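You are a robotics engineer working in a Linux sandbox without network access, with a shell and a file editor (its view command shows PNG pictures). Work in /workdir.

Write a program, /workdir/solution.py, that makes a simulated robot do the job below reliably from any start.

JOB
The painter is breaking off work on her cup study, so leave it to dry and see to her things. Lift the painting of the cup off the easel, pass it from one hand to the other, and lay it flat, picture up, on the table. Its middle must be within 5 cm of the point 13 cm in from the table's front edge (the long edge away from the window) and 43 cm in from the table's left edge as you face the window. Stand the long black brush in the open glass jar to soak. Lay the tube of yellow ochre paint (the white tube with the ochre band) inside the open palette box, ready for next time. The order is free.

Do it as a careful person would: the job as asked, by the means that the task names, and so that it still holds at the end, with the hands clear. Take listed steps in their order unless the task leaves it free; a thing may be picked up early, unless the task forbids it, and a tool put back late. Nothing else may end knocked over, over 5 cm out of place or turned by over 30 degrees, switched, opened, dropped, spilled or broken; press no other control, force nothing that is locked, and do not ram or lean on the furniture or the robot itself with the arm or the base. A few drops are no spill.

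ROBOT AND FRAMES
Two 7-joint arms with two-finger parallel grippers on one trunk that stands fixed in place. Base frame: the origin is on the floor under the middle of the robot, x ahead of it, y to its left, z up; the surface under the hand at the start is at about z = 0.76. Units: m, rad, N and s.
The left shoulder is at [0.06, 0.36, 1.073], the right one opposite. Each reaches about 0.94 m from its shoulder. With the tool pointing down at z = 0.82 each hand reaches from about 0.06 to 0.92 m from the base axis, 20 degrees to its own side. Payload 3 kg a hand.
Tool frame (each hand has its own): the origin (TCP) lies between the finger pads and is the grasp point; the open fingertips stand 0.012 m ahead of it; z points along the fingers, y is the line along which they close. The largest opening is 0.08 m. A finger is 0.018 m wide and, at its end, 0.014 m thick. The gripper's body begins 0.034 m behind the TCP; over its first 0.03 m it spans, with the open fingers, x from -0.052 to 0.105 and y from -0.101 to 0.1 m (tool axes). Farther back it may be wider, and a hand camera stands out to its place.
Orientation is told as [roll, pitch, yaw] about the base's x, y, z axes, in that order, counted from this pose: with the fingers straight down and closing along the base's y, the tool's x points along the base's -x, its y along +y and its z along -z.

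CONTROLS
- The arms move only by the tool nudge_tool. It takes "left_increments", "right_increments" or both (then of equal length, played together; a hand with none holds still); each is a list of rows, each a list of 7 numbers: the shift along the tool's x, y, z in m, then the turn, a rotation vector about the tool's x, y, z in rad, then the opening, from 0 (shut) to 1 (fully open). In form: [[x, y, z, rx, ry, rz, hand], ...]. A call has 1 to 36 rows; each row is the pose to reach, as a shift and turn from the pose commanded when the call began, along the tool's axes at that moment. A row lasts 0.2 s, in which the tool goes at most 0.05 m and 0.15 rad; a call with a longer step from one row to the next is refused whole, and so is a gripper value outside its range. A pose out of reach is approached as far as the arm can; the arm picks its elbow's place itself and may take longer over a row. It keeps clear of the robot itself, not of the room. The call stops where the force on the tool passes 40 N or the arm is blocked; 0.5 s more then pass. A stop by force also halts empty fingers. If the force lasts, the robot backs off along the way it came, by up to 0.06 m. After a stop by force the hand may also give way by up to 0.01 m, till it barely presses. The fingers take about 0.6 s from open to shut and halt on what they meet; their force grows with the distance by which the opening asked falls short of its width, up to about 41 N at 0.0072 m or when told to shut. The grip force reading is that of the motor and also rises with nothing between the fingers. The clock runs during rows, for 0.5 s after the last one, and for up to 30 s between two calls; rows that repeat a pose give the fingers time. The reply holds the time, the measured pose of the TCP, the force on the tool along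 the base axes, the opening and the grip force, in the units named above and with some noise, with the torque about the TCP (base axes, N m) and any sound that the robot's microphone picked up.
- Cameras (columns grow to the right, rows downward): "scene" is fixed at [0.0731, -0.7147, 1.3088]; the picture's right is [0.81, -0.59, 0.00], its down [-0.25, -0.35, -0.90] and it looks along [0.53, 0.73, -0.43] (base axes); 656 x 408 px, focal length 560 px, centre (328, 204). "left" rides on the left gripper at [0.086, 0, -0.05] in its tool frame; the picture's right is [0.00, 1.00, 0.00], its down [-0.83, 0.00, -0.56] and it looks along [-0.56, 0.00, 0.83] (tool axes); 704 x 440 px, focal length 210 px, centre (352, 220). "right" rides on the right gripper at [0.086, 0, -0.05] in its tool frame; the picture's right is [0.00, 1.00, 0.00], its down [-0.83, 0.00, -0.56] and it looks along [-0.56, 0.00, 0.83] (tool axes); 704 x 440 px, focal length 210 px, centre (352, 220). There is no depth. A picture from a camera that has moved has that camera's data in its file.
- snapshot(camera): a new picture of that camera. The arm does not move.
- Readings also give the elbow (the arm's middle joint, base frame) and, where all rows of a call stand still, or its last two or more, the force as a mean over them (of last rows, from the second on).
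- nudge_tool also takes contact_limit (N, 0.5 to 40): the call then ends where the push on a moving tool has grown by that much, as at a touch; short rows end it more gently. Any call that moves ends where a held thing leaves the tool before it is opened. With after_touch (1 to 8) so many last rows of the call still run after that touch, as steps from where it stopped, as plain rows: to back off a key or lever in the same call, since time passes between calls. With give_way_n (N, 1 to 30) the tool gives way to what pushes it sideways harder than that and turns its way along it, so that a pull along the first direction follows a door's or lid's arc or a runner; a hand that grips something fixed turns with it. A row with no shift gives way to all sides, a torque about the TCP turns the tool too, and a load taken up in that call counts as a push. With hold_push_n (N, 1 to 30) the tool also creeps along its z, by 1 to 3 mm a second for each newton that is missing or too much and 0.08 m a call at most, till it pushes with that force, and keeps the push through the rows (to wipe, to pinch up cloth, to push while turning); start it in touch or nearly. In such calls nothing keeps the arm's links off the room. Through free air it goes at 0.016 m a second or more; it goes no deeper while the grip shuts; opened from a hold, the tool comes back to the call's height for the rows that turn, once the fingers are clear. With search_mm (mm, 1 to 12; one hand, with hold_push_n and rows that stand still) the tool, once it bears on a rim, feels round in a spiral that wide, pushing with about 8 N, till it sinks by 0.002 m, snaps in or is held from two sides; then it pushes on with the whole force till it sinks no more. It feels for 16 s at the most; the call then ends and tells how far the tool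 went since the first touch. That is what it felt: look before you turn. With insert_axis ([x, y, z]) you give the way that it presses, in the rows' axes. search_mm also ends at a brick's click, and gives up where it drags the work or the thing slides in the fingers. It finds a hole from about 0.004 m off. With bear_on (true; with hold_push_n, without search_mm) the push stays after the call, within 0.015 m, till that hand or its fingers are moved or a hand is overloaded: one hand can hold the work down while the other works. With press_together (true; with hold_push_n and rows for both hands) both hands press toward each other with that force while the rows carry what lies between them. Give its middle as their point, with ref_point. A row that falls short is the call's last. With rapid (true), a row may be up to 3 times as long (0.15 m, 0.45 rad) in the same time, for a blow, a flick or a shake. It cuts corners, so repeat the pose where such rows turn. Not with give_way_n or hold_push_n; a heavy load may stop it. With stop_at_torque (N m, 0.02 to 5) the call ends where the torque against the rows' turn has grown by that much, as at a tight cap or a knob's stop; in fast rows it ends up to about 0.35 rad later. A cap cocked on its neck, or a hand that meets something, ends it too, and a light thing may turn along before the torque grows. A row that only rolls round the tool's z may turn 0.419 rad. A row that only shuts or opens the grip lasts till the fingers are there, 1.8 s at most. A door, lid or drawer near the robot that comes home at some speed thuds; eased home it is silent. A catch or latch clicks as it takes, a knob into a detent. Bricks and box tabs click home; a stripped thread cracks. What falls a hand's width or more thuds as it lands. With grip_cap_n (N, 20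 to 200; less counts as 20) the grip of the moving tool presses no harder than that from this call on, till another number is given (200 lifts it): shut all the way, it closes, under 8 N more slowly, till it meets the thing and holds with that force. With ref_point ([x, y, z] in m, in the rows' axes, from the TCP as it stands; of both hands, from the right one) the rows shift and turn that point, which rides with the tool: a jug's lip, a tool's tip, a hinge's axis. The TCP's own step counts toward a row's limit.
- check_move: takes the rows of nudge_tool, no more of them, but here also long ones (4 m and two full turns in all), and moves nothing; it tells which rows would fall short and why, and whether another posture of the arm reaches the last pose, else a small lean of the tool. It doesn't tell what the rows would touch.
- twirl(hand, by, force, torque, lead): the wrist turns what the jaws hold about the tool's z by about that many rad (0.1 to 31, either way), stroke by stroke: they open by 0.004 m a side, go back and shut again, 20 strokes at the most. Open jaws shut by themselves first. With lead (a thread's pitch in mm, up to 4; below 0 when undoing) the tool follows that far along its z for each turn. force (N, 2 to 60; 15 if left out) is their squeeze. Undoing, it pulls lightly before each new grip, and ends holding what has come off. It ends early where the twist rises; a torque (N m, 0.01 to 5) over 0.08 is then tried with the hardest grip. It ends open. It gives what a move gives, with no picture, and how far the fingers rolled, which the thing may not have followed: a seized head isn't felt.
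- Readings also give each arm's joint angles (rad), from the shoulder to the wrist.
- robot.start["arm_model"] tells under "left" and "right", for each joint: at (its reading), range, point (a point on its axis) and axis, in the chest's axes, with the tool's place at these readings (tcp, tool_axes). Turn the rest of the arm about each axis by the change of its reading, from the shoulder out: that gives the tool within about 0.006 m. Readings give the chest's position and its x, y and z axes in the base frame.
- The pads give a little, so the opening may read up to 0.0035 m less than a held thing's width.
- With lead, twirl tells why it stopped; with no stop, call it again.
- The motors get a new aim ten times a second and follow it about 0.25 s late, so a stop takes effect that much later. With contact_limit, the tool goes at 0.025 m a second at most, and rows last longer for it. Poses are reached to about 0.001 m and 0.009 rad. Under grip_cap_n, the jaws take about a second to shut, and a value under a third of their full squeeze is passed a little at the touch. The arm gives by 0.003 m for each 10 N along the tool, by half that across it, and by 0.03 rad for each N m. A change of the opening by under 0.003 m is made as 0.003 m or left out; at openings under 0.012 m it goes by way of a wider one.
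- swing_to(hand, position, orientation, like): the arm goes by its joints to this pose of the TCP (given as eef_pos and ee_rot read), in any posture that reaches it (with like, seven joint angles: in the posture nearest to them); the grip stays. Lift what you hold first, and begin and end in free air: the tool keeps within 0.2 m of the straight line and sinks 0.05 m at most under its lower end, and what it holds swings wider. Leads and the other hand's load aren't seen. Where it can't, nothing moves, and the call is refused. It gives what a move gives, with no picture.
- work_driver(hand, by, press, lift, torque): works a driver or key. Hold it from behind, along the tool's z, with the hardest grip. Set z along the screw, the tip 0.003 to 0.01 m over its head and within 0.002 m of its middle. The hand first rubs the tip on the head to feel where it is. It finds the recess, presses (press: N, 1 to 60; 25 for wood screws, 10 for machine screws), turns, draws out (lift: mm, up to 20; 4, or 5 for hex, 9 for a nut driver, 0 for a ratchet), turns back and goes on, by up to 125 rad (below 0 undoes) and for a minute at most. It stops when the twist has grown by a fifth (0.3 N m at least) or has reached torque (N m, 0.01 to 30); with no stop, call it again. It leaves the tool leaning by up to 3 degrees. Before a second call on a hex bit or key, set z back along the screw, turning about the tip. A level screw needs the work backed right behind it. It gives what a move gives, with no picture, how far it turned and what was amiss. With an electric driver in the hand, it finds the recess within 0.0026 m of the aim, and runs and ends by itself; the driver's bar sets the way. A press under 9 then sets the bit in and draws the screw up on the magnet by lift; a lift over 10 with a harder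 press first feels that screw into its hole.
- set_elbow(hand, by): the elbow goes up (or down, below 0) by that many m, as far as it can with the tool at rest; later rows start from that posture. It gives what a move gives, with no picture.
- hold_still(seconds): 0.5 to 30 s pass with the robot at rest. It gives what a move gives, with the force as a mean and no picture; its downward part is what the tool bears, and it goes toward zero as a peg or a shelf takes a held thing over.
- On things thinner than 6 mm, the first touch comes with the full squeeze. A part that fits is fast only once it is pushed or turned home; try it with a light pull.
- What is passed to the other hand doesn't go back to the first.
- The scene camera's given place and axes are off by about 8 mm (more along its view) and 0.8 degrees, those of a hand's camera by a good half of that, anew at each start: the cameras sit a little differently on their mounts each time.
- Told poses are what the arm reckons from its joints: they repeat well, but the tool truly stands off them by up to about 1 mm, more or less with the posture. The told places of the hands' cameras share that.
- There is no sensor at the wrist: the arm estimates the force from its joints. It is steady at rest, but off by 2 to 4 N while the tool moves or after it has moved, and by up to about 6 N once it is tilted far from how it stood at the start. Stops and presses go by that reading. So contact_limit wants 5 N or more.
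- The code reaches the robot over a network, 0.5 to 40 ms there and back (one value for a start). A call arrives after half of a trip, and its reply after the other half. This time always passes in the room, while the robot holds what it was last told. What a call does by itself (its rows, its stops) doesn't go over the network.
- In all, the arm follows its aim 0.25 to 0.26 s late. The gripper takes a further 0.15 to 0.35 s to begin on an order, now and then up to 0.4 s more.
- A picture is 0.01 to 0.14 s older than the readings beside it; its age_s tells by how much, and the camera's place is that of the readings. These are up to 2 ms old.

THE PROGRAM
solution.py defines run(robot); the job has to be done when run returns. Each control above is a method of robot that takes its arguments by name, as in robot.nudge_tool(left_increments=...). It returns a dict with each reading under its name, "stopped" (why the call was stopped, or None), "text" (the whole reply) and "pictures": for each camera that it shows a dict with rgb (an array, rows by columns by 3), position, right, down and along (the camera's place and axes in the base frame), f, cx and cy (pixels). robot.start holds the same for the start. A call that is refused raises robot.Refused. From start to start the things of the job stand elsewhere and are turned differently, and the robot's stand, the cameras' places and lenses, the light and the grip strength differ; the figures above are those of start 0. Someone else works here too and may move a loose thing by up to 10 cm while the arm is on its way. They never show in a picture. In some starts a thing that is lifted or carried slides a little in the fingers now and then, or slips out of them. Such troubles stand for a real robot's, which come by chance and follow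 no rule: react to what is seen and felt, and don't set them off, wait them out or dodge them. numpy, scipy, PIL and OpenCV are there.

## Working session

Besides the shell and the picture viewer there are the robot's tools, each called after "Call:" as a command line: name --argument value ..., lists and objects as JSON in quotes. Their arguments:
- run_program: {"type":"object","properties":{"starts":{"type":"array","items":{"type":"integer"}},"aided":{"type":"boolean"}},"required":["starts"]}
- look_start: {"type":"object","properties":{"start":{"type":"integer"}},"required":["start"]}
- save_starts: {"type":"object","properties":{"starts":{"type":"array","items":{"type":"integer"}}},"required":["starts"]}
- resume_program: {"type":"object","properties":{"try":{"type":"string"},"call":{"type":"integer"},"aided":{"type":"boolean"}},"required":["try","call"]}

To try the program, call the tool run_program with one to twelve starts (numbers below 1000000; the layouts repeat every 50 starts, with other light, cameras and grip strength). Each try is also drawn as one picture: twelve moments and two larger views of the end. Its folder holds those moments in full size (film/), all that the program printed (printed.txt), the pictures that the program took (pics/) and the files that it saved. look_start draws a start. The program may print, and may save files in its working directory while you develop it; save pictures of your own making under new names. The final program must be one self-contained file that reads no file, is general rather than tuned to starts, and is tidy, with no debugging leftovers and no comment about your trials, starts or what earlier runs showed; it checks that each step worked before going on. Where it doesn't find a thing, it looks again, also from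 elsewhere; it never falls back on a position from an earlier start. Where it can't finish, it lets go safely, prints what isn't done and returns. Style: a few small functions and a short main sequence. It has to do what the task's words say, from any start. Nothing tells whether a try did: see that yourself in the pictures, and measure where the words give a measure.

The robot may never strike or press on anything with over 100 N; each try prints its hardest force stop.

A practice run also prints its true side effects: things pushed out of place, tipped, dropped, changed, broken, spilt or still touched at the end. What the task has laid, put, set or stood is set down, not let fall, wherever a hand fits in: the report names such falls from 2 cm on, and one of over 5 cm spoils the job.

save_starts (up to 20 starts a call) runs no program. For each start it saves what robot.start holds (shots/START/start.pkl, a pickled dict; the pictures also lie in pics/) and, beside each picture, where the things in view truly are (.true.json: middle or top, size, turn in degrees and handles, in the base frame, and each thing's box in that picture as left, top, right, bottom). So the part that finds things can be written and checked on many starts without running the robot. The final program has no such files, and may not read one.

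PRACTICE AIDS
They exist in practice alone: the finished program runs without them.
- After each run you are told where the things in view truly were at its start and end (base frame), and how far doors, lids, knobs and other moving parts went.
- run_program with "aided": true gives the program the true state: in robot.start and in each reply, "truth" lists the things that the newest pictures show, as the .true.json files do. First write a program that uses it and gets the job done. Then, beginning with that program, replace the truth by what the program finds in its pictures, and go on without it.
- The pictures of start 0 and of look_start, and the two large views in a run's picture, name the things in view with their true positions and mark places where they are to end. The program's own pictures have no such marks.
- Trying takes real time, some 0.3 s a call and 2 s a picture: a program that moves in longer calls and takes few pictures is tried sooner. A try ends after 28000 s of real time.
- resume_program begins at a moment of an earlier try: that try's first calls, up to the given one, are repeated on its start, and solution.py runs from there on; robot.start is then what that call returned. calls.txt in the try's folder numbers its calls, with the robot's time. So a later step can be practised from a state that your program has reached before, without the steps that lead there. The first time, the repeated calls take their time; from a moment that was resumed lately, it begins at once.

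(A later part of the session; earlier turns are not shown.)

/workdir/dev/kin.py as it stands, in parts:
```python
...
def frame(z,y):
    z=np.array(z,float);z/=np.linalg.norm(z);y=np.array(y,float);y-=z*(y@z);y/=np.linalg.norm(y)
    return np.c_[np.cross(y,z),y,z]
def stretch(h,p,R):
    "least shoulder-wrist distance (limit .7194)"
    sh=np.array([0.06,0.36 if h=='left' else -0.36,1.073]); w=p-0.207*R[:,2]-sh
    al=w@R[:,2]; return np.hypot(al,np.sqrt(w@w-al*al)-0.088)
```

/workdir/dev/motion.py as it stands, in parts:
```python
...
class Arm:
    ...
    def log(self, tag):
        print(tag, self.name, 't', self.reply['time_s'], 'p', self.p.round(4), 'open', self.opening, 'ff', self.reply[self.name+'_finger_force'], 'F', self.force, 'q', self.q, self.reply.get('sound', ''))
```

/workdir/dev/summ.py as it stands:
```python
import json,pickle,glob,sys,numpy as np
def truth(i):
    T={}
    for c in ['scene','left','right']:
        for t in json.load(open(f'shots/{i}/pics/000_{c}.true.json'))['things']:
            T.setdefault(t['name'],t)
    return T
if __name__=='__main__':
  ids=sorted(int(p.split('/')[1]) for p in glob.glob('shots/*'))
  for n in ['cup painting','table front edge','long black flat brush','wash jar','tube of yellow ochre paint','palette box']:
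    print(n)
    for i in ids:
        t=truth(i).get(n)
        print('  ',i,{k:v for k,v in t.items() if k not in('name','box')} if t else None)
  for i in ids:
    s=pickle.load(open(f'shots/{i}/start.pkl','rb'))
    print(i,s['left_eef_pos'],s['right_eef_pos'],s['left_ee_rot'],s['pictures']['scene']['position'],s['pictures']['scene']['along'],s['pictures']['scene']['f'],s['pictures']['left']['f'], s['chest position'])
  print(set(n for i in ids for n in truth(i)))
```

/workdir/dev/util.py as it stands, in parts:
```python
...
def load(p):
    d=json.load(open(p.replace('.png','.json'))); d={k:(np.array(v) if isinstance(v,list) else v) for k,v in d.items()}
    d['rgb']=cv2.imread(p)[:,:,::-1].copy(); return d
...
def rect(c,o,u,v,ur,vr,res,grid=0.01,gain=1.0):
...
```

Call:
run_program --starts '[39,12,1]' --aided true

```text
start 39: the program ran to its end; ended at 41 s after 27 calls; force stops 0; side effects: canvas is still touched; canvas doesn't lie flat; picture: runs/007_start39/film.png
truly, at the start (base frame, m): cup painting middle [0.768, 0.122, 0.86], turned -74.0 degrees; table front edge top [0.38, -0.15, 0.76], turned -90.0 degrees; long black flat brush middle [0.364, -0.162, 0.764], turned 156.0 degrees; wash jar top [0.756, 0.327, 0.764], turned -175.0 degrees; tube of yellow ochre paint middle [0.85, -0.277, 0.767], turned -90.0 degrees; palette top [0.645, -0.213, 0.764], turned -91.0 degrees; palette box middle [0.645, -0.213, 0.777], turned -91.0 degrees; remote number zero key middle [0.555, -0.021, 0.78], slid to -0.0 (shut 0.0, open 0.001); remote number eight key middle [0.57, -0.021, 0.78], slid to -0.0 (shut 0.0, open 0.001); remote number five key middle [0.585, -0.021, 0.78], slid to -0.0 (shut 0.0, open 0.001); remote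 number seven key middle [0.57, -0.008, 0.78], slid to -0.0 (shut 0.0, open 0.001); blob of brown paint middle [0.659, -0.077, 0.773], slid to -0.0 (shut 0.0, open 0.002); remote number four key middle [0.585, -0.008, 0.78], slid to -0.0 (shut 0.0, open 0.001); blob of yellow ochre paint middle [0.706, -0.275, 0.773], slid to -0.0 (shut 0.0, open 0.002); blob of crimson paint middle [0.717, -0.184, 0.772], slid to -0.0 (shut 0.0, open 0.002); television remote middle [0.619, -0.021, 0.77], turned -90.0 degrees
truly, at the end (base frame, m): cup painting middle [0.534, 0.129, 0.964], turned -75.0 degrees; table front edge top [0.38, -0.15, 0.76], turned -90.0 degrees; long black flat brush middle [0.364, -0.162, 0.764], turned 156.0 degrees; wash jar top [0.756, 0.327, 0.764], turned -175.0 degrees; tube of yellow ochre paint middle [0.85, -0.277, 0.767], turned -90.0 degrees; palette top [0.645, -0.213, 0.764], turned -91.0 degrees; eraser middle [0.535, 0.3, 0.766], turned -80.0 degrees; black paint rag middle [0.642, 0.107, 0.766], its own corners [[0.549, 0.236, 0.761], [0.58, -0.001, 0.762], [0.745, -0.005, 0.761], [0.707, 0.196, 0.771]], 72% lying open; table easel middle [0.773, 0.124, 0.842], turned -75.0 degrees; brush wash jar middle [0.756, 0.327, 0.806], turned -175.0 degrees; television remote middle [0.619, -0.021, 0.77], turned -90.0 degrees; blank canvas panel middle [0.675, 0.49, 0.762], turned -88.0 degrees; blob of brown paint middle [0.659, -0.077, 0.773], slid to -0.0 (shut 0.0, open 0.002); palette box middle [0.645, -0.213, 0.777], turned -91.0 degrees; work lamp head middle [0.746, -0.603, 1.246], turned to -35.0 degrees (shut -35.0, open 0.0); blob of yellow paint middle [0.713, -0.336, 0.773], slid to -0.0 (shut 0.0, open 0.002)
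truly, parts that move: remote number zero key slides from 0 (shut) to 1 (open) mm: -0 at the start, -0 to -0 on the way, -0 at the end; remote number eight key slides from 0 (shut) to 1 (open) mm: -0 at the start, -0 to -0 on the way, -0 at the end; remote number five key slides from 0 (shut) to 1 (open) mm: -0 at the start, -0 to -0 on the way, -0 at the end; remote number seven key slides from 0 (shut) to 1 (open) mm: -0 at the start, -0 to -0 on the way, -0 at the end; blob of brown paint slides from 0 (shut) to 2 (open) mm: -0 at the start, -0 to -0 on the way, -0 at the end; remote number four key slides from 0 (shut) to 1 (open) mm: -0 at the start, -0 to -0 on the way, -0 at the end; blob of yellow ochre paint slides from 0 (shut) to 2 (open) mm: -0 at the start, -0 to -0 on the way, -0 at the end; blob of crimson paint slides from 0 (shut) to 2 (open) mm: -0 at the start, -0 to -0 on the way, -0 at the end
4 ff 0.2 F [-1.9 -1.  -1.2] q7 1.377
   shut 13.1 in tool [-0.0513 -0.0001  0.0999] ang -27.2 r 0.1123 -74.0 52 open 0.0037 ff 37.3 F [-1.6 -1.9 -1.2] q7 1.372
   up 14.0 in tool [-0.0509  0.0002  0.0991] ang -27.2 r 0.1114 -74.0 52 open 0.0037 ff 36.6 F [-2.5 -2.1 -1.1] q7 1.386
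   up 14.9 in tool [-0.065  -0.0002  0.0935] ang -34.8 r 0.1139 -75.0 52 open 0.0037 ff 37.1 F [-1.9 -1.  -0.5] q7 1.4
   up 15.8 in tool [-0.0651 -0.0008  0.0944] ang -34.6 r 0.1147 -75.0 52 open 0.0037 ff 36.7 F [-1.9 -1.4 -0.8] q7 1.415
   still 17.3 in tool [-0.0653 -0.0005  0.0944] ang -34.7 r 0.1148 -75.0 52 open 0.0037 ff 36.9 F [-1.8 -1.4 -0.8] q7 1.414
   still 18.9 in tool [-0.0653 -0.0005  0.0944] ang -34.7 r 0.1148 -75.0 52 open 0.0037 ff 36.7 F [-1.9 -1.4 -0.8] q7 1.414
   still 20.4 in tool [-0.0653 -0.0005  0.0944] ang -34.7 r 0.1148 -75.0 52 open 0.0037 ff 36.9 F [-1.8 -1.5 -0.8] q7 1.414
   still 21.9 in tool [-0.0659  0.0002  0.0942] ang -35.0 r 0.1150 -75.0 52 open 0.0037 ff 36.7 F [-1.9 -1.5 -0.8] q7 1.414
   lift 22.8 in tool [-0.0656 -0.0003  0.0936] ang -35.0 r 0.1143 -75.0 52 open 0.0037 ff 36.9 F [-1.6 -0.8 -0.6] q7 1.429
   lift 23.7 in tool [-0.0656 -0.0005  0.0943] ang -34.8 r 0.1149 -75.0 52 open 0.0037 ff 36.8 F [-1.5 -1.3 -0.7] q7 1.45
   lift 24.8 in tool [-0.0655  0.0001  0.0937] ang -35.0 r 0.1144 -75.0 52 open 0.0037 ff 36.9 F [-2.5 -0.9 -1. ] q7 1.475
   carry 25.9 in tool [-0.0651 -0.      0.0939] ang -34.7 r 0.1143 -75.0 52 open 0.0037 ff 37.0 F [-1.1 -1.8 -1.1] q7 1.414
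   carry 27.0 in tool [-0.0652 -0.      0.0944] ang -34.6 r 0.1147 -75.0 52 open 0.0037 ff 37.2 F [-2.1 -1.4 -0.4] q7 1.36
   carry 28.1 in tool [-0.0654  0.0003  0.0936] ang -34.9 r 0.1142 -75.0 52 open 0.0037 ff 36.7 F [-2.3 -1.5 -0.9] q7 1.314
   carry 29.2 in tool [-0.0657 -0.0004  0.0935] ang -35.1 r 0.1143 -75.0 52 open 0.0037 ff 37.1 F [-2.2 -1.5 -0.6] q7 1.272
   carry 30.3 in tool [-0.0653 -0.0002  0.094 ] ang -34.8 r 0.1145 -75.0 52 open 0.0037 ff 37.1 F [-1.2 -2.1 -1.1] q7 1.237
   still 32.9 in tool [-0.0653  0.0001  0.0939] ang -34.8 r 0.1144 -75.0 52 open 0.0037 ff 36.9 F [-1.1 -2.1 -1.1] q7 1.237
   still 35.4 in tool [-0.0653  0.0001  0.0939] ang -34.8 r 0.1144 -75.0 52 open 0.0037 ff 37.0 F [-1.2 -2.1 -1.1] q7 1.237
   still 37.9 in tool [-0.0653  0.0001  0.0939] ang -34.8 r 0.1144 -75.0 52 open 0.0037 ff 36.9 F [-1.2 -2.1 -1.1] q7 1.237
   still 40.4 in tool [-0.0653  0.0001  0.0939] ang -34.8 r 0.1144 -75.0 52 open 0.0037 ff 36.4 F [-1.2 -2.1 -1.1] q7 1.237

start 12: the program ran to its end; ended at 42 s after 27 calls; force stops 0; side effects: canvas is still touched; canvas doesn't lie flat; picture: runs/007_start12/film.png
truly, at the start (base frame, m): cup painting middle [0.768, 0.123, 0.86], turned -74.0 degrees; table front edge top [0.38, -0.15, 0.76], turned -90.0 degrees; long black flat brush middle [0.368, -0.157, 0.764], turned -140.0 degrees; wash jar top [0.676, 0.325, 0.764], turned 96.0 degrees; tube of yellow ochre paint middle [0.85, -0.277, 0.767], turned -90.0 degrees; palette top [0.645, -0.213, 0.764], turned -91.0 degrees; palette box middle [0.645, -0.213, 0.777], turned -91.0 degrees; blob of yellow ochre paint middle [0.706, -0.275, 0.773], slid to -0.0 (shut 0.0, open 0.002); blob of crimson paint middle [0.717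, -0.184, 0.772], slid to -0.0 (shut 0.0, open 0.002); blob of brown paint middle [0.659, -0.077, 0.773], slid to -0.0 (shut 0.0, open 0.002); remote number zero key middle [0.555, -0.021, 0.78], slid to -0.0 (shut 0.0, open 0.001); remote number eight key middle [0.57, -0.021, 0.78], slid to -0.0 (shut 0.0, open 0.001); blob of orange paint middle [0.726, -0.157, 0.776], slid to -0.0 (shut 0.0, open 0.002); blob of white paint middle [0.735, -0.191, 0.775], slid to -0.0 (shut 0.0, open 0.002); remote number five key middle [0.585, -0.021, 0.78], slid to -0.0 (shut 0.0, open 0.001); remote number two key middle [0.6, -0.021, 0.78], slid to -0.0 (shut 0.0, open 0.001)
truly, at the end (base frame, m): cup painting middle [0.545, 0.124, 0.973], turned -74.0 degrees; table front edge top [0.38, -0.15, 0.76], turned -90.0 degrees; long black flat brush middle [0.368, -0.157, 0.764], turned -140.0 degrees; wash jar top [0.676, 0.325, 0.764], turned 96.0 degrees; tube of yellow ochre paint middle [0.85, -0.277, 0.767], turned -90.0 degrees; palette top [0.645, -0.213, 0.764], turned -91.0 degrees; eraser middle [0.535, 0.3, 0.766], turned -80.0 degrees; brush wash jar middle [0.676, 0.325, 0.806], turned 96.0 degrees; black paint rag middle [0.642, 0.107, 0.766], its own corners [[0.547, 0.234, 0.761], [0.58, -0.001, 0.762], [0.745, -0.005, 0.761], [0.705, 0.195, 0.77]], 71% lying open; table easel middle [0.774, 0.125, 0.842], turned -74.0 degrees; television remote middle [0.619, -0.021, 0.77], turned -90.0 degrees; blank canvas panel middle [0.675, 0.49, 0.762], turned -88.0 degrees; blob of brown paint middle [0.659, -0.077, 0.773], slid to -0.0 (shut 0.0, open 0.002); palette box middle [0.645, -0.213, 0.777], turned -91.0 degrees; work lamp head middle [0.746, -0.603, 1.246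], turned to -35.0 degrees (shut -35.0, open 0.0); blob of yellow paint middle [0.713, -0.335, 0.773], slid to -0.0 (shut 0.0, open 0.002)
truly, parts that move: blob of yellow ochre paint slides from 0 (shut) to 2 (open) mm: -0 at the start, -0 to -0 on the way, -0 at the end; blob of crimson paint slides from 0 (shut) to 2 (open) mm: -0 at the start, -0 to -0 on the way, -0 at the end; blob of brown paint slides from 0 (shut) to 2 (open) mm: -0 at the start, -0 to -0 on the way, -0 at the end; remote number zero key slides from 0 (shut) to 1 (open) mm: -0 at the start, -0 to -0 on the way, -0 at the end; remote number eight key slides from 0 (shut) to 1 (open) mm: -0 at the start, -0 to -0 on the way, -0 at the end; blob of orange paint slides from 0 (shut) to 2 (open) mm: -0 at the start, -0 to -0 on the way, -0 at the end; blob of white paint slides from 0 (shut) to 2 (open) mm: -0 at the start, -0 to -0 on the way, -0 at the end; remote number five key slides from 0 (shut) to 1 (open) mm: -0 at the start, -0 to -0 on the way, -0 at the end
3 -74.0 52 open 0.044 ff 0.0 F [3.7 1.3 3.3] q7 1.381
   shut 13.1 in tool [-0.0488 -0.0001  0.101 ] ang -25.8 r 0.1121 -74.0 52 open 0.0038 ff 24.7 F [3.5 1.1 3.6] q7 1.379
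   up 14.1 in tool [-0.0494 -0.0004  0.1014] ang -26.0 r 0.1128 -74.0 52 open 0.0038 ff 25.3 F [2.3 0.6 1.3] q7 1.393
   up 15.0 in tool [-0.0494  0.0002  0.1015] ang -25.9 r 0.1129 -74.0 52 open 0.0038 ff 24.5 F [2.9 0.3 0.1] q7 1.407
   up 15.9 in tool [-0.0498 -0.0001  0.1016] ang -26.1 r 0.1131 -74.0 52 open 0.0038 ff 25.3 F [ 2.8 -0.4  1.6] q7 1.422
   still 17.4 in tool [-0.0495 -0.0001  0.1015] ang -26.0 r 0.1129 -74.0 52 open 0.0038 ff 25.0 F [ 2.7 -0.4  1.5] q7 1.422
   still 18.9 in tool [-0.0495 -0.0001  0.1015] ang -26.0 r 0.1129 -74.0 52 open 0.0038 ff 25.1 F [ 2.8 -0.4  1.6] q7 1.422
   still 20.4 in tool [-0.0495 -0.      0.1015] ang -26.0 r 0.1129 -74.0 52 open 0.0038 ff 24.8 F [ 2.8 -0.4  1.6] q7 1.422
   still 21.9 in tool [-0.0495 -0.0001  0.1015] ang -26.0 r 0.1129 -74.0 52 open 0.0038 ff 25.3 F [ 2.7 -0.4  1.6] q7 1.422
   lift 23.0 in tool [-0.0492 -0.0006  0.1014] ang -25.9 r 0.1127 -74.0 52 open 0.0038 ff 25.1 F [ 2.7 -0.5  0.5] q7 1.436
   lift 24.1 in tool [-0.049  -0.0007  0.1012] ang -25.8 r 0.1124 -74.0 52 open 0.0038 ff 24.8 F [ 4.  -0.4  1.1] q7 1.456
   lift 25.0 in tool [-0.0493 -0.0008  0.1016] ang -25.9 r 0.1129 -74.0 52 open 0.0038 ff 25.5 F [ 3.5 -0.1  1. ] q7 1.482
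   carry 26.1 in tool [-0.0495  0.0004  0.1011] ang -26.1 r 0.1126 -74.0 52 open 0.0038 ff 24.3 F [4.5 0.1 0.8] q7 1.421
   carry 27.3 in tool [-0.0495  0.0005  0.1018] ang -25.9 r 0.1132 -74.0 52 open 0.0038 ff 25.0 F [4.4 0.7 0.8] q7 1.367
   carry 28.4 in tool [-0.0492  0.0006  0.1016] ang -25.9 r 0.1129 -74.0 52 open 0.0038 ff 24.8 F [6.5 0.3 1.4] q7 1.319
   carry 29.5 in tool [-0.0496 -0.      0.1013] ang -26.1 r 0.1128 -74.0 52 open 0.0038 ff 25.3 F [3.7 0.3 1.8] q7 1.279
   carry 30.6 in tool [-0.0497  0.0002  0.1014] ang -26.1 r 0.1129 -74.0 52 open 0.0038 ff 25.1 F [ 4.1 -0.7  1.3] q7 1.241
   still 33.1 in tool [-0.0496 -0.0002  0.1014] ang -26.1 r 0.1128 -74.0 52 open 0.0038 ff 24.4 F [ 4.1 -0.7  1.4] q7 1.241
   still 35.7 in tool [-0.0496 -0.0002  0.1014] ang -26.1 r 0.1128 -74.0 52 open 0.0038 ff 25.0 F [ 4.1 -0.7  1.4] q7 1.241
   still 38.2 in tool [-0.0496 -0.0002  0.1014] ang -26.1 r 0.1128 -74.0 52 open 0.0038 ff 24.7 F [ 4.1 -0.7  1.4] q7 1.241
   still 40.7 in tool [-0.0496 -0.0002  0.1014] ang -26.1 r 0.1128 -74.0 52 open 0.0038 ff 24.8 F [ 4.1 -0.7  1.5] q7 1.241

start 1: the program ran to its end; ended at 41 s after 27 calls; force stops 0; side effects: canvas is still touched; canvas doesn't lie flat; picture: runs/007_start1/film.png
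truly, at the start (base frame, m): cup painting middle [0.818, 0.072, 0.86], turned -74.0 degrees; table front edge top [0.43, -0.2, 0.76], turned -90.0 degrees; long black flat brush middle [0.429, -0.355, 0.764], turned -127.0 degrees; wash jar top [0.576, 0.442, 0.764], turned -33.0 degrees; tube of yellow ochre paint middle [0.9, -0.327, 0.767], turned -90.0 degrees; palette top [0.694, -0.263, 0.764], turned -91.0 degrees; eraser middle [0.585, 0.25, 0.766], turned -80.0 degrees; black paint rag middle [0.692, 0.057, 0.766], its own corners [[0.597, 0.184, 0.761], [0.63, -0.051, 0.762], [0.795, -0.055, 0.761], [0.755, 0.145, 0.77]], 71% lying open; palette box middle [0.694, -0.263, 0.777], turned -91.0 degrees; blob of yellow paint middle [0.763, -0.386, 0.773], slid to -0.0 (shut 0.0, open 0.002); blob of yellow ochre paint middle [0.756, -0.325, 0.773], slid to -0.0 (shut 0.0, open 0.002); remote number seven key middle [0.62, -0.058, 0.78], slid to -0.0 (shut 0.0, open 0.001); red round brush middle [0.723, -0.504, 0.763], turned -2.0 degrees; remote number zero key middle [0.605, -0.071, 0.78], slid to -0.0 (shut 0.0, open 0.001); table easel middle [0.824, 0.075, 0.842], turned -74.0 degrees; remote number eight key middle [0.62, -0.071, 0.78], slid to -0.0 (shut 0.0, open 0.001)
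truly, at the end (base frame, m): cup painting middle [0.594, 0.074, 0.975], turned -74.0 degrees; table front edge top [0.43, -0.2, 0.76], turned -90.0 degrees; long black flat brush middle [0.429, -0.355, 0.764], turned -127.0 degrees; tube of yellow ochre paint middle [0.9, -0.327, 0.767], turned -90.0 degrees; palette top [0.694, -0.263, 0.764], turned -91.0 degrees; eraser middle [0.585, 0.25, 0.766], turned -80.0 degrees; black paint rag middle [0.693, 0.057, 0.766], its own corners [[0.599, 0.185, 0.761], [0.63, -0.051, 0.762], [0.795, -0.055, 0.761], [0.758, 0.142, 0.766]], 72% lying open; table easel middle [0.824, 0.075, 0.842], turned -74.0 degrees; brush wash jar middle [0.576, 0.442, 0.806], turned -33.0 degrees; television remote middle [0.669, -0.071, 0.77], turned -90.0 degrees; blank canvas panel middle [0.725, 0.44, 0.762], turned -88.0 degrees; blob of brown paint middle [0.709, -0.127, 0.773], slid to -0.0 (shut 0.0, open 0.002); varnish spray button middle [0.585, 0.585, 0.917], slid to -0.0 (shut 0.0, open 0.003); blob of blue paint middle [0.758, -0.128, 0.774], slid to -0.0 (shut 0.0, open 0.002); palette box middle [0.694, -0.263, 0.777], turned -91.0 degrees; blob of yellow ochre paint middle [0.756, -0.325, 0.773], slid to -0.0 (shut 0.0, open 0.002)
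truly, parts that move: blob of yellow paint slides from 0 (shut) to 2 (open) mm: -0 at the start, -0 to -0 on the way, -0 at the end; blob of yellow ochre paint slides from 0 (shut) to 2 (open) mm: -0 at the start, -0 to -0 on the way, -0 at the end; remote number seven key slides from 0 (shut) to 1 (open) mm: -0 at the start, -0 to -0 on the way, -0 at the end; remote number zero key slides from 0 (shut) to 1 (open) mm: -0 at the start, -0 to -0 on the way, -0 at the end; remote number eight key slides from 0 (shut) to 1 (open) mm: -0 at the start, -0 to -0 on the way, -0 at the end; remote pause key slides from 0 (shut) to 1 (open) mm: -0 at the start, -0 to -0 on the way, -0 at the end; varnish spray button slides from 0 (shut) to 3 (open) mm: -0 at the start, -0 to -0 on the way, -0 at the end; blob of brown paint slides from 0 (shut) to 2 (open) mm: -0 at the start, -0 to -0 on the way, -0 at the end
39 ff 0.1 F [-0.8  4.1 -2.1] q7 1.48
   shut 13.0 in tool [-0.0506 -0.0005  0.1009] ang -26.6 r 0.1129 -74.0 52 open 0.0038 ff 21.1 F [-1.1  4.7 -1.5] q7 1.478
   up 13.9 in tool [-0.0504  0.0001  0.101 ] ang -26.5 r 0.1129 -74.0 52 open 0.0038 ff 21.2 F [-0.7  2.9 -4.3] q7 1.494
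   up 14.8 in tool [-0.0508 -0.0002  0.1009] ang -26.7 r 0.1130 -74.0 52 open 0.0038 ff 21.1 F [-1.   3.7 -4.7] q7 1.506
   up 15.7 in tool [-0.0506 -0.0006  0.1008] ang -26.7 r 0.1128 -74.0 52 open 0.0038 ff 21.0 F [-0.2  2.7 -2.5] q7 1.522
   still 17.2 in tool [-0.0507 -0.0007  0.1008] ang -26.7 r 0.1129 -74.0 52 open 0.0038 ff 20.4 F [-0.1  2.7 -2.4] q7 1.52
   still 18.7 in tool [-0.0507 -0.0007  0.1009] ang -26.7 r 0.1129 -74.0 52 open 0.0038 ff 21.4 F [-0.1  2.8 -2.4] q7 1.52
   still 20.2 in tool [-0.0507 -0.0007  0.1008] ang -26.7 r 0.1129 -74.0 52 open 0.0038 ff 20.9 F [-0.1  2.7 -2.4] q7 1.52
   still 21.7 in tool [-0.0507 -0.0007  0.1009] ang -26.7 r 0.1129 -74.0 52 open 0.0038 ff 20.7 F [-0.1  2.8 -2.4] q7 1.52
   lift 22.8 in tool [-0.0504 -0.0005  0.1011] ang -26.5 r 0.1129 -74.0 52 open 0.0038 ff 20.7 F [-2.3  3.5 -2.2] q7 1.527
   lift 23.6 in tool [-0.0506  0.0003  0.1006] ang -26.7 r 0.1126 -74.0 52 open 0.0038 ff 20.6 F [-0.3  2.8 -2.2] q7 1.539
   lift 24.7 in tool [-0.0508 -0.0008  0.1002] ang -26.9 r 0.1124 -74.0 52 open 0.0038 ff 20.7 F [-1.1  2.1 -4.4] q7 1.555
   carry 25.8 in tool [-0.0506 -0.0009  0.1007] ang -26.7 r 0.1127 -74.0 52 open 0.0038 ff 21.1 F [ 0.   4.8 -3.8] q7 1.482
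   carry 26.9 in tool [-0.0506  0.0001  0.1008] ang -26.7 r 0.1127 -74.0 52 open 0.0038 ff 20.4 F [-1.5  4.1 -3. ] q7 1.421
   carry 28.0 in tool [-0.0504 -0.0006  0.1014] ang -26.4 r 0.1132 -74.0 52 open 0.0038 ff 21.1 F [ 0.1  2.3 -2.8] q7 1.365
   carry 29.1 in tool [-0.0506 -0.0008  0.1003] ang -26.8 r 0.1124 -74.0 52 open 0.0038 ff 21.5 F [-0.7  2.9 -3.4] q7 1.316
   carry 30.2 in tool [-0.0507 -0.0001  0.1002] ang -26.8 r 0.1123 -74.0 52 open 0.0038 ff 20.4 F [-1.   5.1 -2.4] q7 1.274
   still 32.7 in tool [-0.0505  0.0001  0.1003] ang -26.8 r 0.1123 -74.0 52 open 0.0038 ff 20.8 F [-1.1  5.1 -2.6] q7 1.274
   still 35.2 in tool [-0.0505  0.0001  0.1003] ang -26.8 r 0.1123 -74.0 52 open 0.0038 ff 21.1 F [-1.2  5.1 -2.5] q7 1.274
   still 37.7 in tool [-0.0505  0.0001  0.1003] ang -26.8 r 0.1123 -74.0 52 open 0.0038 ff 20.7 F [-1.2  5.1 -2.5] q7 1.274
   still 40.2 in tool [-0.0505  0.0001  0.1003] ang -26.8 r 0.1123 -74.0 52 open 0.0038 ff 21.1 F [-1.2  5.1 -2.6] q7 1.274
```

```bash
cd /workdir; for d in $(ls -d runs/* | tail -3); do echo $d; cat $d/printed.txt; done
```

```text
runs/007_start1
   at 11.1 in tool [-0.0498 -0.0012  0.1013] ang -26.2 r 0.1128 -74.0 52 open 0.0439 ff 0.1 F [-0.8  4.1 -2.1] q7 1.48
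   shut 13.0 in tool [-0.0506 -0.0005  0.1009] ang -26.6 r 0.1129 -74.0 52 open 0.0038 ff 21.1 F [-1.1  4.7 -1.5] q7 1.478
   up 13.9 in tool [-0.0504  0.0001  0.101 ] ang -26.5 r 0.1129 -74.0 52 open 0.0038 ff 21.2 F [-0.7  2.9 -4.3] q7 1.494
   up 14.8 in tool [-0.0508 -0.0002  0.1009] ang -26.7 r 0.1130 -74.0 52 open 0.0038 ff 21.1 F [-1.   3.7 -4.7] q7 1.506
   up 15.7 in tool [-0.0506 -0.0006  0.1008] ang -26.7 r 0.1128 -74.0 52 open 0.0038 ff 21.0 F [-0.2  2.7 -2.5] q7 1.522
   still 17.2 in tool [-0.0507 -0.0007  0.1008] ang -26.7 r 0.1129 -74.0 52 open 0.0038 ff 20.4 F [-0.1  2.7 -2.4] q7 1.52
   still 18.7 in tool [-0.0507 -0.0007  0.1009] ang -26.7 r 0.1129 -74.0 52 open 0.0038 ff 21.4 F [-0.1  2.8 -2.4] q7 1.52
   still 20.2 in tool [-0.0507 -0.0007  0.1008] ang -26.7 r 0.1129 -74.0 52 open 0.0038 ff 20.9 F [-0.1  2.7 -2.4] q7 1.52
   still 21.7 in tool [-0.0507 -0.0007  0.1009] ang -26.7 r 0.1129 -74.0 52 open 0.0038 ff 20.7 F [-0.1  2.8 -2.4] q7 1.52
   lift 22.8 in tool [-0.0504 -0.0005  0.1011] ang -26.5 r 0.1129 -74.0 52 open 0.0038 ff 20.7 F [-2.3  3.5 -2.2] q7 1.527
   lift 23.6 in tool [-0.0506  0.0003  0.1006] ang -26.7 r 0.1126 -74.0 52 open 0.0038 ff 20.6 F [-0.3  2.8 -2.2] q7 1.539
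   lift 24.7 in tool [-0.0508 -0.0008  0.1002] ang -26.9 r 0.1124 -74.0 52 open 0.0038 ff 20.7 F [-1.1  2.1 -4.4] q7 1.555
   carry 25.8 in tool [-0.0506 -0.0009  0.1007] ang -26.7 r 0.1127 -74.0 52 open 0.0038 ff 21.1 F [ 0.   4.8 -3.8] q7 1.482
   carry 26.9 in tool [-0.0506  0.0001  0.1008] ang -26.7 r 0.1127 -74.0 52 open 0.0038 ff 20.4 F [-1.5  4.1 -3. ] q7 1.421
   carry 28.0 in tool [-0.0504 -0.0006  0.1014] ang -26.4 r 0.1132 -74.0 52 open 0.0038 ff 21.1 F [ 0.1  2.3 -2.8] q7 1.365
   carry 29.1 in tool [-0.0506 -0.0008  0.1003] ang -26.8 r 0.1124 -74.0 52 open 0.0038 ff 21.5 F [-0.7  2.9 -3.4] q7 1.316
   carry 30.2 in tool [-0.0507 -0.0001  0.1002] ang -26.8 r 0.1123 -74.0 52 open 0.0038 ff 20.4 F [-1.   5.1 -2.4] q7 1.274
   still 32.7 in tool [-0.0505  0.0001  0.1003] ang -26.8 r 0.1123 -74.0 52 open 0.0038 ff 20.8 F [-1.1  5.1 -2.6] q7 1.274
   still 35.2 in tool [-0.0505  0.0001  0.1003] ang -26.8 r 0.1123 -74.0 52 open 0.0038 ff 21.1 F [-1.2  5.1 -2.5] q7 1.274
   still 37.7 in tool [-0.0505  0.0001  0.1003] ang -26.8 r 0.1123 -74.0 52 open 0.0038 ff 20.7 F [-1.2  5.1 -2.5] q7 1.274
   still 40.2 in tool [-0.0505  0.0001  0.1003] ang -26.8 r 0.1123 -74.0 52 open 0.0038 ff 21.1 F [-1.2  5.1 -2.6] q7 1.274
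runs/007_start12
   at 11.2 in tool [-0.0491  0.0003  0.101 ] ang -25.9 r 0.1123 -74.0 52 open 0.044 ff 0.0 F [3.7 1.3 3.3] q7 1.381
   shut 13.1 in tool [-0.0488 -0.0001  0.101 ] ang -25.8 r 0.1121 -74.0 52 open 0.0038 ff 24.7 F [3.5 1.1 3.6] q7 1.379
   up 14.1 in tool [-0.0494 -0.0004  0.1014] ang -26.0 r 0.1128 -74.0 52 open 0.0038 ff 25.3 F [2.3 0.6 1.3] q7 1.393
   up 15.0 in tool [-0.0494  0.0002  0.1015] ang -25.9 r 0.1129 -74.0 52 open 0.0038 ff 24.5 F [2.9 0.3 0.1] q7 1.407
   up 15.9 in tool [-0.0498 -0.0001  0.1016] ang -26.1 r 0.1131 -74.0 52 open 0.0038 ff 25.3 F [ 2.8 -0.4  1.6] q7 1.422
   still 17.4 in tool [-0.0495 -0.0001  0.1015] ang -26.0 r 0.1129 -74.0 52 open 0.0038 ff 25.0 F [ 2.7 -0.4  1.5] q7 1.422
   still 18.9 in tool [-0.0495 -0.0001  0.1015] ang -26.0 r 0.1129 -74.0 52 open 0.0038 ff 25.1 F [ 2.8 -0.4  1.6] q7 1.422
   still 20.4 in tool [-0.0495 -0.      0.1015] ang -26.0 r 0.1129 -74.0 52 open 0.0038 ff 24.8 F [ 2.8 -0.4  1.6] q7 1.422
   still 21.9 in tool [-0.0495 -0.0001  0.1015] ang -26.0 r 0.1129 -74.0 52 open 0.0038 ff 25.3 F [ 2.7 -0.4  1.6] q7 1.422
   lift 23.0 in tool [-0.0492 -0.0006  0.1014] ang -25.9 r 0.1127 -74.0 52 open 0.0038 ff 25.1 F [ 2.7 -0.5  0.5] q7 1.436
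   lift 24.1 in tool [-0.049  -0.0007  0.1012] ang -25.8 r 0.1124 -74.0 52 open 0.0038 ff 24.8 F [ 4.  -0.4  1.1] q7 1.456
   lift 25.0 in tool [-0.0493 -0.0008  0.1016] ang -25.9 r 0.1129 -74.0 52 open 0.0038 ff 25.5 F [ 3.5 -0.1  1. ] q7 1.482
   carry 26.1 in tool [-0.0495  0.0004  0.1011] ang -26.1 r 0.1126 -74.0 52 open 0.0038 ff 24.3 F [4.5 0.1 0.8] q7 1.421
   carry 27.3 in tool [-0.0495  0.0005  0.1018] ang -25.9 r 0.1132 -74.0 52 open 0.0038 ff 25.0 F [4.4 0.7 0.8] q7 1.367
   carry 28.4 in tool [-0.0492  0.0006  0.1016] ang -25.9 r 0.1129 -74.0 52 open 0.0038 ff 24.8 F [6.5 0.3 1.4] q7 1.319
   carry 29.5 in tool [-0.0496 -0.      0.1013] ang -26.1 r 0.1128 -74.0 52 open 0.0038 ff 25.3 F [3.7 0.3 1.8] q7 1.279
   carry 30.6 in tool [-0.0497  0.0002  0.1014] ang -26.1 r 0.1129 -74.0 52 open 0.0038 ff 25.1 F [ 4.1 -0.7  1.3] q7 1.241
   still 33.1 in tool [-0.0496 -0.0002  0.1014] ang -26.1 r 0.1128 -74.0 52 open 0.0038 ff 24.4 F [ 4.1 -0.7  1.4] q7 1.241
   still 35.7 in tool [-0.0496 -0.0002  0.1014] ang -26.1 r 0.1128 -74.0 52 open 0.0038 ff 25.0 F [ 4.1 -0.7  1.4] q7 1.241
   still 38.2 in tool [-0.0496 -0.0002  0.1014] ang -26.1 r 0.1128 -74.0 52 open 0.0038 ff 24.7 F [ 4.1 -0.7  1.4] q7 1.241
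   still 40.7 in tool [-0.0496 -0.0002  0.1014] ang -26.1 r 0.1128 -74.0 52 open 0.0038 ff 24.8 F [ 4.1 -0.7  1.5] q7 1.241
runs/007_start39
   at 11.4 in tool [-0.0498 -0.0008  0.1003] ang -26.4 r 0.1120 -74.0 52 open 0.044 ff 0.2 F [-1.9 -1.  -1.2] q7 1.377
   shut 13.1 in tool [-0.0513 -0.0001  0.0999] ang -27.2 r 0.1123 -74.0 52 open 0.0037 ff 37.3 F [-1.6 -1.9 -1.2] q7 1.372
   up 14.0 in tool [-0.0509  0.0002  0.0991] ang -27.2 r 0.1114 -74.0 52 open 0.0037 ff 36.6 F [-2.5 -2.1 -1.1] q7 1.386
   up 14.9 in tool [-0.065  -0.0002  0.0935] ang -34.8 r 0.1139 -75.0 52 open 0.0037 ff 37.1 F [-1.9 -1.  -0.5] q7 1.4
   up 15.8 in tool [-0.0651 -0.0008  0.0944] ang -34.6 r 0.1147 -75.0 52 open 0.0037 ff 36.7 F [-1.9 -1.4 -0.8] q7 1.415
   still 17.3 in tool [-0.0653 -0.0005  0.0944] ang -34.7 r 0.1148 -75.0 52 open 0.0037 ff 36.9 F [-1.8 -1.4 -0.8] q7 1.414
   still 18.9 in tool [-0.0653 -0.0005  0.0944] ang -34.7 r 0.1148 -75.0 52 open 0.0037 ff 36.7 F [-1.9 -1.4 -0.8] q7 1.414
   still 20.4 in tool [-0.0653 -0.0005  0.0944] ang -34.7 r 0.1148 -75.0 52 open 0.0037 ff 36.9 F [-1.8 -1.5 -0.8] q7 1.414
   still 21.9 in tool [-0.0659  0.0002  0.0942] ang -35.0 r 0.1150 -75.0 52 open 0.0037 ff 36.7 F [-1.9 -1.5 -0.8] q7 1.414
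   lift 22.8 in tool [-0.0656 -0.0003  0.0936] ang -35.0 r 0.1143 -75.0 52 open 0.0037 ff 36.9 F [-1.6 -0.8 -0.6] q7 1.429
   lift 23.7 in tool [-0.0656 -0.0005  0.0943] ang -34.8 r 0.1149 -75.0 52 open 0.0037 ff 36.8 F [-1.5 -1.3 -0.7] q7 1.45
   lift 24.8 in tool [-0.0655  0.0001  0.0937] ang -35.0 r 0.1144 -75.0 52 open 0.0037 ff 36.9 F [-2.5 -0.9 -1. ] q7 1.475
   carry 25.9 in tool [-0.0651 -0.      0.0939] ang -34.7 r 0.1143 -75.0 52 open 0.0037 ff 37.0 F [-1.1 -1.8 -1.1] q7 1.414
   carry 27.0 in tool [-0.0652 -0.      0.0944] ang -34.6 r 0.1147 -75.0 52 open 0.0037 ff 37.2 F [-2.1 -1.4 -0.4] q7 1.36
   carry 28.1 in tool [-0.0654  0.0003  0.0936] ang -34.9 r 0.1142 -75.0 52 open 0.0037 ff 36.7 F [-2.3 -1.5 -0.9] q7 1.314
   carry 29.2 in tool [-0.0657 -0.0004  0.0935] ang -35.1 r 0.1143 -75.0 52 open 0.0037 ff 37.1 F [-2.2 -1.5 -0.6] q7 1.272
   carry 30.3 in tool [-0.0653 -0.0002  0.094 ] ang -34.8 r 0.1145 -75.0 52 open 0.0037 ff 37.1 F [-1.2 -2.1 -1.1] q7 1.237
   still 32.9 in tool [-0.0653  0.0001  0.0939] ang -34.8 r 0.1144 -75.0 52 open 0.0037 ff 36.9 F [-1.1 -2.1 -1.1] q7 1.237
   still 35.4 in tool [-0.0653  0.0001  0.0939] ang -34.8 r 0.1144 -75.0 52 open 0.0037 ff 37.0 F [-1.2 -2.1 -1.1] q7 1.237
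   still 37.9 in tool [-0.0653  0.0001  0.0939] ang -34.8 r 0.1144 -75.0 52 open 0.0037 ff 36.9 F [-1.2 -2.1 -1.1] q7 1.237
   still 40.4 in tool [-0.0653  0.0001  0.0939] ang -34.8 r 0.1144 -75.0 52 open 0.0037 ff 36.4 F [-1.2 -2.1 -1.1] q7 1.237
```

```bash
cd /workdir
python3 - <<'E'
import sys; sys.path.insert(0,'dev')
from util import *
from summ import truth
o=[]
for i,cam in [(27,'right'),(29,'right')]:
    c=pickle.load(open(f'shots/{i}/start.pkl','rb'))['pictures'][cam]; e=truth(i)['table front edge']['top']
    o.append(rect(c,[e[0],e[1],0.765],[0,-1,0],[-1,0,0],(-0.3,0.5),(-0.75,-0.1),0.001,gain=1.4))
cv2.imwrite('view/a.png',np.hstack(o))
E
```

```text
(no output)
```

View /workdir/view/a.png

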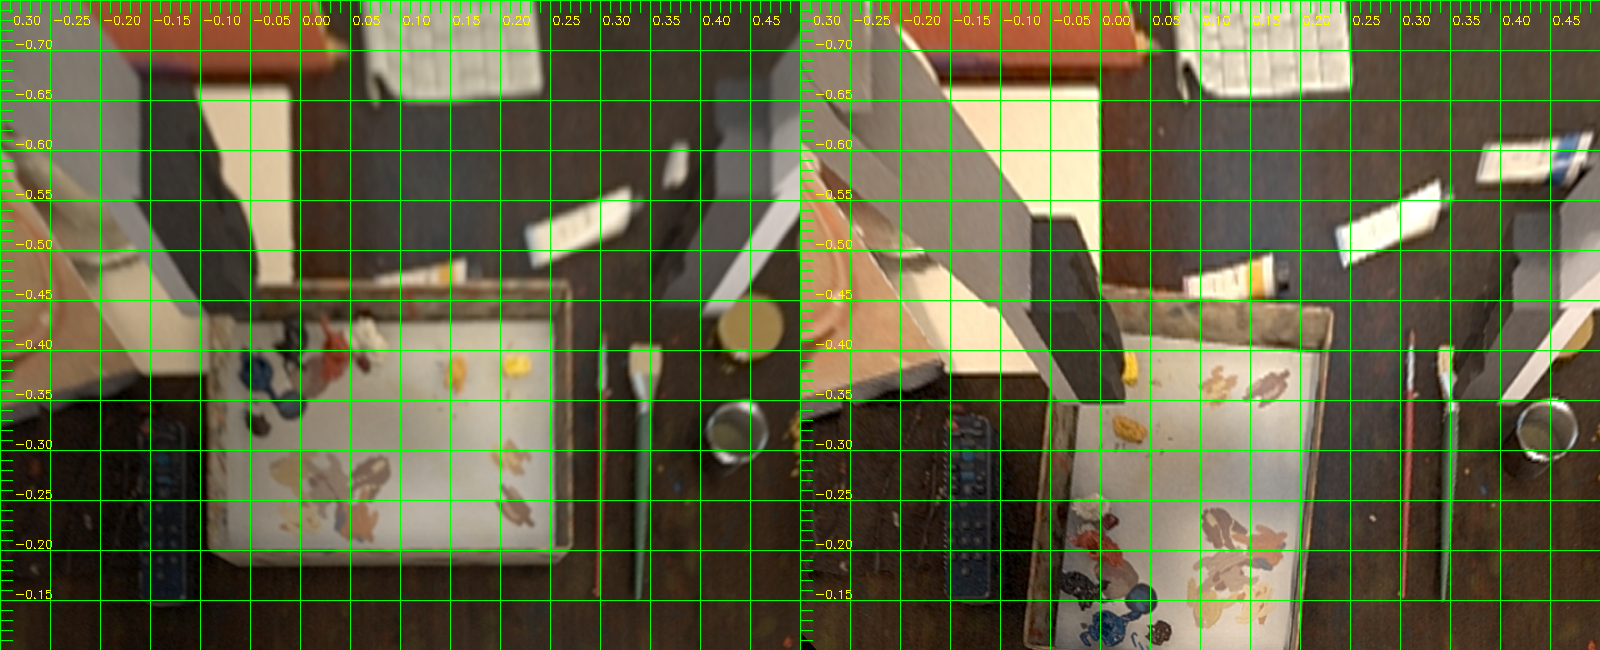

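```bash
cd /workdir; cat > dev/tubeplan.py <<'E'
import sys; sys.path.insert(0,'dev')
from kin import *
from summ import truth
import itertools
np.set_printoptions(precision=3,suppress=True,linewidth=150)
def lin(a,b,n): return np.linspace(a,b,n)
def hand(w):
    P=[]
    for s in(-1,1):
        for x in(-.009,.009):
            for z,o in[(.012,.014),(.002,.014),(-.008,.014),(-.02,.02),(-.03,.026)]:
                P+=[(x,s*w/2,z),(x,s*(w/2+o),z)]
    for y in lin(-.1,.1,41):
        for x,z in[(-.02,-.034),(.02,-.034),(-.03,-.09),(.03,-.09)]: P.append((x,y,z))
    for y in(-.015,0,.015):
        for x,z in[(-.028,-.036),(-.04,-.036),(-.052,-.036),(-.052,-.05),(-.052,-.065),(.09,-.043),(.072,-.06),(.1,-.058),(.108,-.073)]: P.append((x,y,z))
    return np.array(P)
def clearance(W,b):
    c,yaw=b; u=np.array([np.cos(yaw),np.sin(yaw)]); v=np.array([-u[1],u[0]])
    d=np.maximum(np.abs((W[...,:2]-c)@u)-.1675,np.abs((W[...,:2]-c)@v)-.125)
    wall=np.maximum(np.abs(d+.0025)-.0025,W[...,2]-.795); inner=np.maximum(d,W[...,2]-.785)
    return np.minimum(wall,inner).min(-1)
ids=[int(a) for a in sys.argv[1:]] or range(50)
for i in ids:
    T=truth(i); t=np.array(T['tube of yellow ochre paint']['centre']); b=T.get('palette box',T.get('palette')); 
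    if b is None: print(i,'nobox'); continue
    b=(np.array(b.get('centre',b.get('top'))[:2]),np.radians(b['yaw']))
    best=None
    g=np.array([t[0],t[1]-0.022,0.771])
    for beta,al,tau,flip,off in itertools.product(range(-60,61,10),range(-40,41,5),(0,5,10),(1,-1),(0,.01,.02)):
        be=np.radians(beta); y=np.array([np.cos(be),np.sin(be),np.tan(np.radians(tau))]);y/=np.linalg.norm(y)
        z0=np.array([0,0,-1.]);z0-=y*(z0@y);z0/=np.linalg.norm(z0)
        z=Rot.from_rotvec(y*np.radians(al)).apply(z0); R=frame(z,y*flip)
        w=.025/np.cos(be)+.018*abs(np.tan(be))+.008+2*off
        if w>.08: continue
        H=hand(w)@R.T
        p=g-z*0.007-np.array([y[0],y[1],0])*off; p[2]=max(p[2],.7615-H[:,2].min())
        if p[2]>0.782: continue
        s=stretch('right',p,R)
        if s>0.716: continue
        cl=clearance(H+p,b)
        cost=abs(beta)/60+abs(al)/80+tau/30+off*15+max(0,.006-cl)*400+max(0,s-.708)*60
        if best is None or cost<best[0]: best=(cost,beta,al,tau,flip,off,round(cl,4),round(s,4),round(p[2],4),round(w,3))
    print(i,t[:2],'wall gap %.3f'%clearance(np.array([[*g[:2],0.76]]),b),best and (round(best[0],2),'beta,al,tau,flip,off,clear,stretch,z,w',*map(float,best[1:])))
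E
python3 dev/tubeplan.py 0 1 3 5 7 8 9 10 13 16 17 18 19 20 27 29 34 41 42 43 44
```

```text
0 [ 0.9   -0.227] wall gap 0.093 (1.15, 'beta,al,tau,flip,off,clear,stretch,z,w', -50.0, 25.0, 0.0, 1.0, 0.0, 0.0135, 0.7033, 0.7773, 0.068)
1 [ 0.9   -0.327] wall gap 0.082 (np.float64(0.92), 'beta,al,tau,flip,off,clear,stretch,z,w', 0.0, 0.0, 10.0, 1.0, 0.01, 0.0058, 0.714, 0.7804, 0.053)
3 [ 0.85  -0.227] wall gap 0.048 (0.17, 'beta,al,tau,flip,off,clear,stretch,z,w', 0.0, 0.0, 5.0, 1.0, 0.0, 0.0081, 0.6983, 0.778, 0.033)
5 [ 0.85  -0.327] wall gap 0.082 (0.0, 'beta,al,tau,flip,off,clear,stretch,z,w', 0.0, 0.0, 0.0, 1.0, 0.0, 0.017, 0.7076, 0.778, 0.033)
7 [ 0.85  -0.277] wall gap 0.054 (np.float64(0.11), 'beta,al,tau,flip,off,clear,stretch,z,w', 0.0, 5.0, 0.0, 1.0, 0.0, 0.0125, 0.7088, 0.778, 0.033)
8 [ 0.9   -0.327] wall gap 0.094 (1.15, 'beta,al,tau,flip,off,clear,stretch,z,w', -50.0, 25.0, 0.0, 1.0, 0.0, 0.0103, 0.7012, 0.7773, 0.068)
9 [ 0.85  -0.277] wall gap 0.081 (np.float64(0.11), 'beta,al,tau,flip,off,clear,stretch,z,w', 0.0, 5.0, 0.0, 1.0, 0.0, 0.0151, 0.7088, 0.778, 0.033)
10 [ 0.9   -0.277] wall gap 0.081 (np.float64(1.1), 'beta,al,tau,flip,off,clear,stretch,z,w', -10.0, 5.0, 10.0, 1.0, 0.01, 0.0059, 0.7136, 0.7814, 0.057)
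13 [ 0.85  -0.277] wall gap 0.076 (np.float64(0.11), 'beta,al,tau,flip,off,clear,stretch,z,w', 0.0, 5.0, 0.0, 1.0, 0.0, 0.0151, 0.7088, 0.778, 0.033)
16 [ 0.9   -0.277] wall gap 0.116 (np.float64(0.93), 'beta,al,tau,flip,off,clear,stretch,z,w', -20.0, 20.0, 10.0, 1.0, 0.0, 0.0071, 0.7082, 0.7816, 0.041)
17 [ 0.9   -0.227] wall gap 0.095 (np.float64(1.34), 'beta,al,tau,flip,off,clear,stretch,z,w', -40.0, 20.0, 0.0, 1.0, 0.01, 0.0077, 0.7126, 0.7776, 0.076)
18 [ 0.9   -0.327] wall gap 0.097 (1.15, 'beta,al,tau,flip,off,clear,stretch,z,w', -50.0, 25.0, 0.0, 1.0, 0.0, 0.0098, 0.7012, 0.7773, 0.068)
19 [ 0.95  -0.277] wall gap 0.099 None
20 [ 0.9   -0.277] wall gap 0.074 (np.float64(1.14), 'beta,al,tau,flip,off,clear,stretch,z,w', 0.0, 5.0, 10.0, 1.0, 0.01, 0.0056, 0.7153, 0.7811, 0.053)
27 [ 0.8   -0.327] wall gap 0.030 (np.float64(2.6), 'beta,al,tau,flip,off,clear,stretch,z,w', 0.0, 0.0, 0.0, 1.0, 0.0, -0.0005, 0.658, 0.778, 0.033)
29 [ 0.9   -0.277] wall gap 0.057 (np.float64(1.49), 'beta,al,tau,flip,off,clear,stretch,z,w', -40.0, 15.0, 5.0, 1.0, 0.0, 0.0059, 0.715, 0.779, 0.056)
34 [ 0.85  -0.277] wall gap 0.055 (np.float64(0.11), 'beta,al,tau,flip,off,clear,stretch,z,w', 0.0, 5.0, 0.0, 1.0, 0.0, 0.0121, 0.7088, 0.778, 0.033)
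41 [ 0.85  -0.277] wall gap 0.054 (np.float64(0.11), 'beta,al,tau,flip,off,clear,stretch,z,w', 0.0, 5.0, 0.0, 1.0, 0.0, 0.0121, 0.7088, 0.778, 0.033)
42 [ 0.85  -0.277] wall gap 0.048 (np.float64(0.11), 'beta,al,tau,flip,off,clear,stretch,z,w', 0.0, 5.0, 0.0, 1.0, 0.0, 0.011, 0.7088, 0.778, 0.033)
43 [ 0.85  -0.277] wall gap 0.100 (np.float64(0.11), 'beta,al,tau,flip,off,clear,stretch,z,w', 0.0, 5.0, 0.0, 1.0, 0.0, 0.018, 0.7088, 0.778, 0.033)
44 [ 0.9   -0.277] wall gap 0.081 (np.float64(1.1), 'beta,al,tau,flip,off,clear,stretch,z,w', -10.0, 5.0, 10.0, 1.0, 0.01, 0.0059, 0.7136, 0.7814, 0.057)
```

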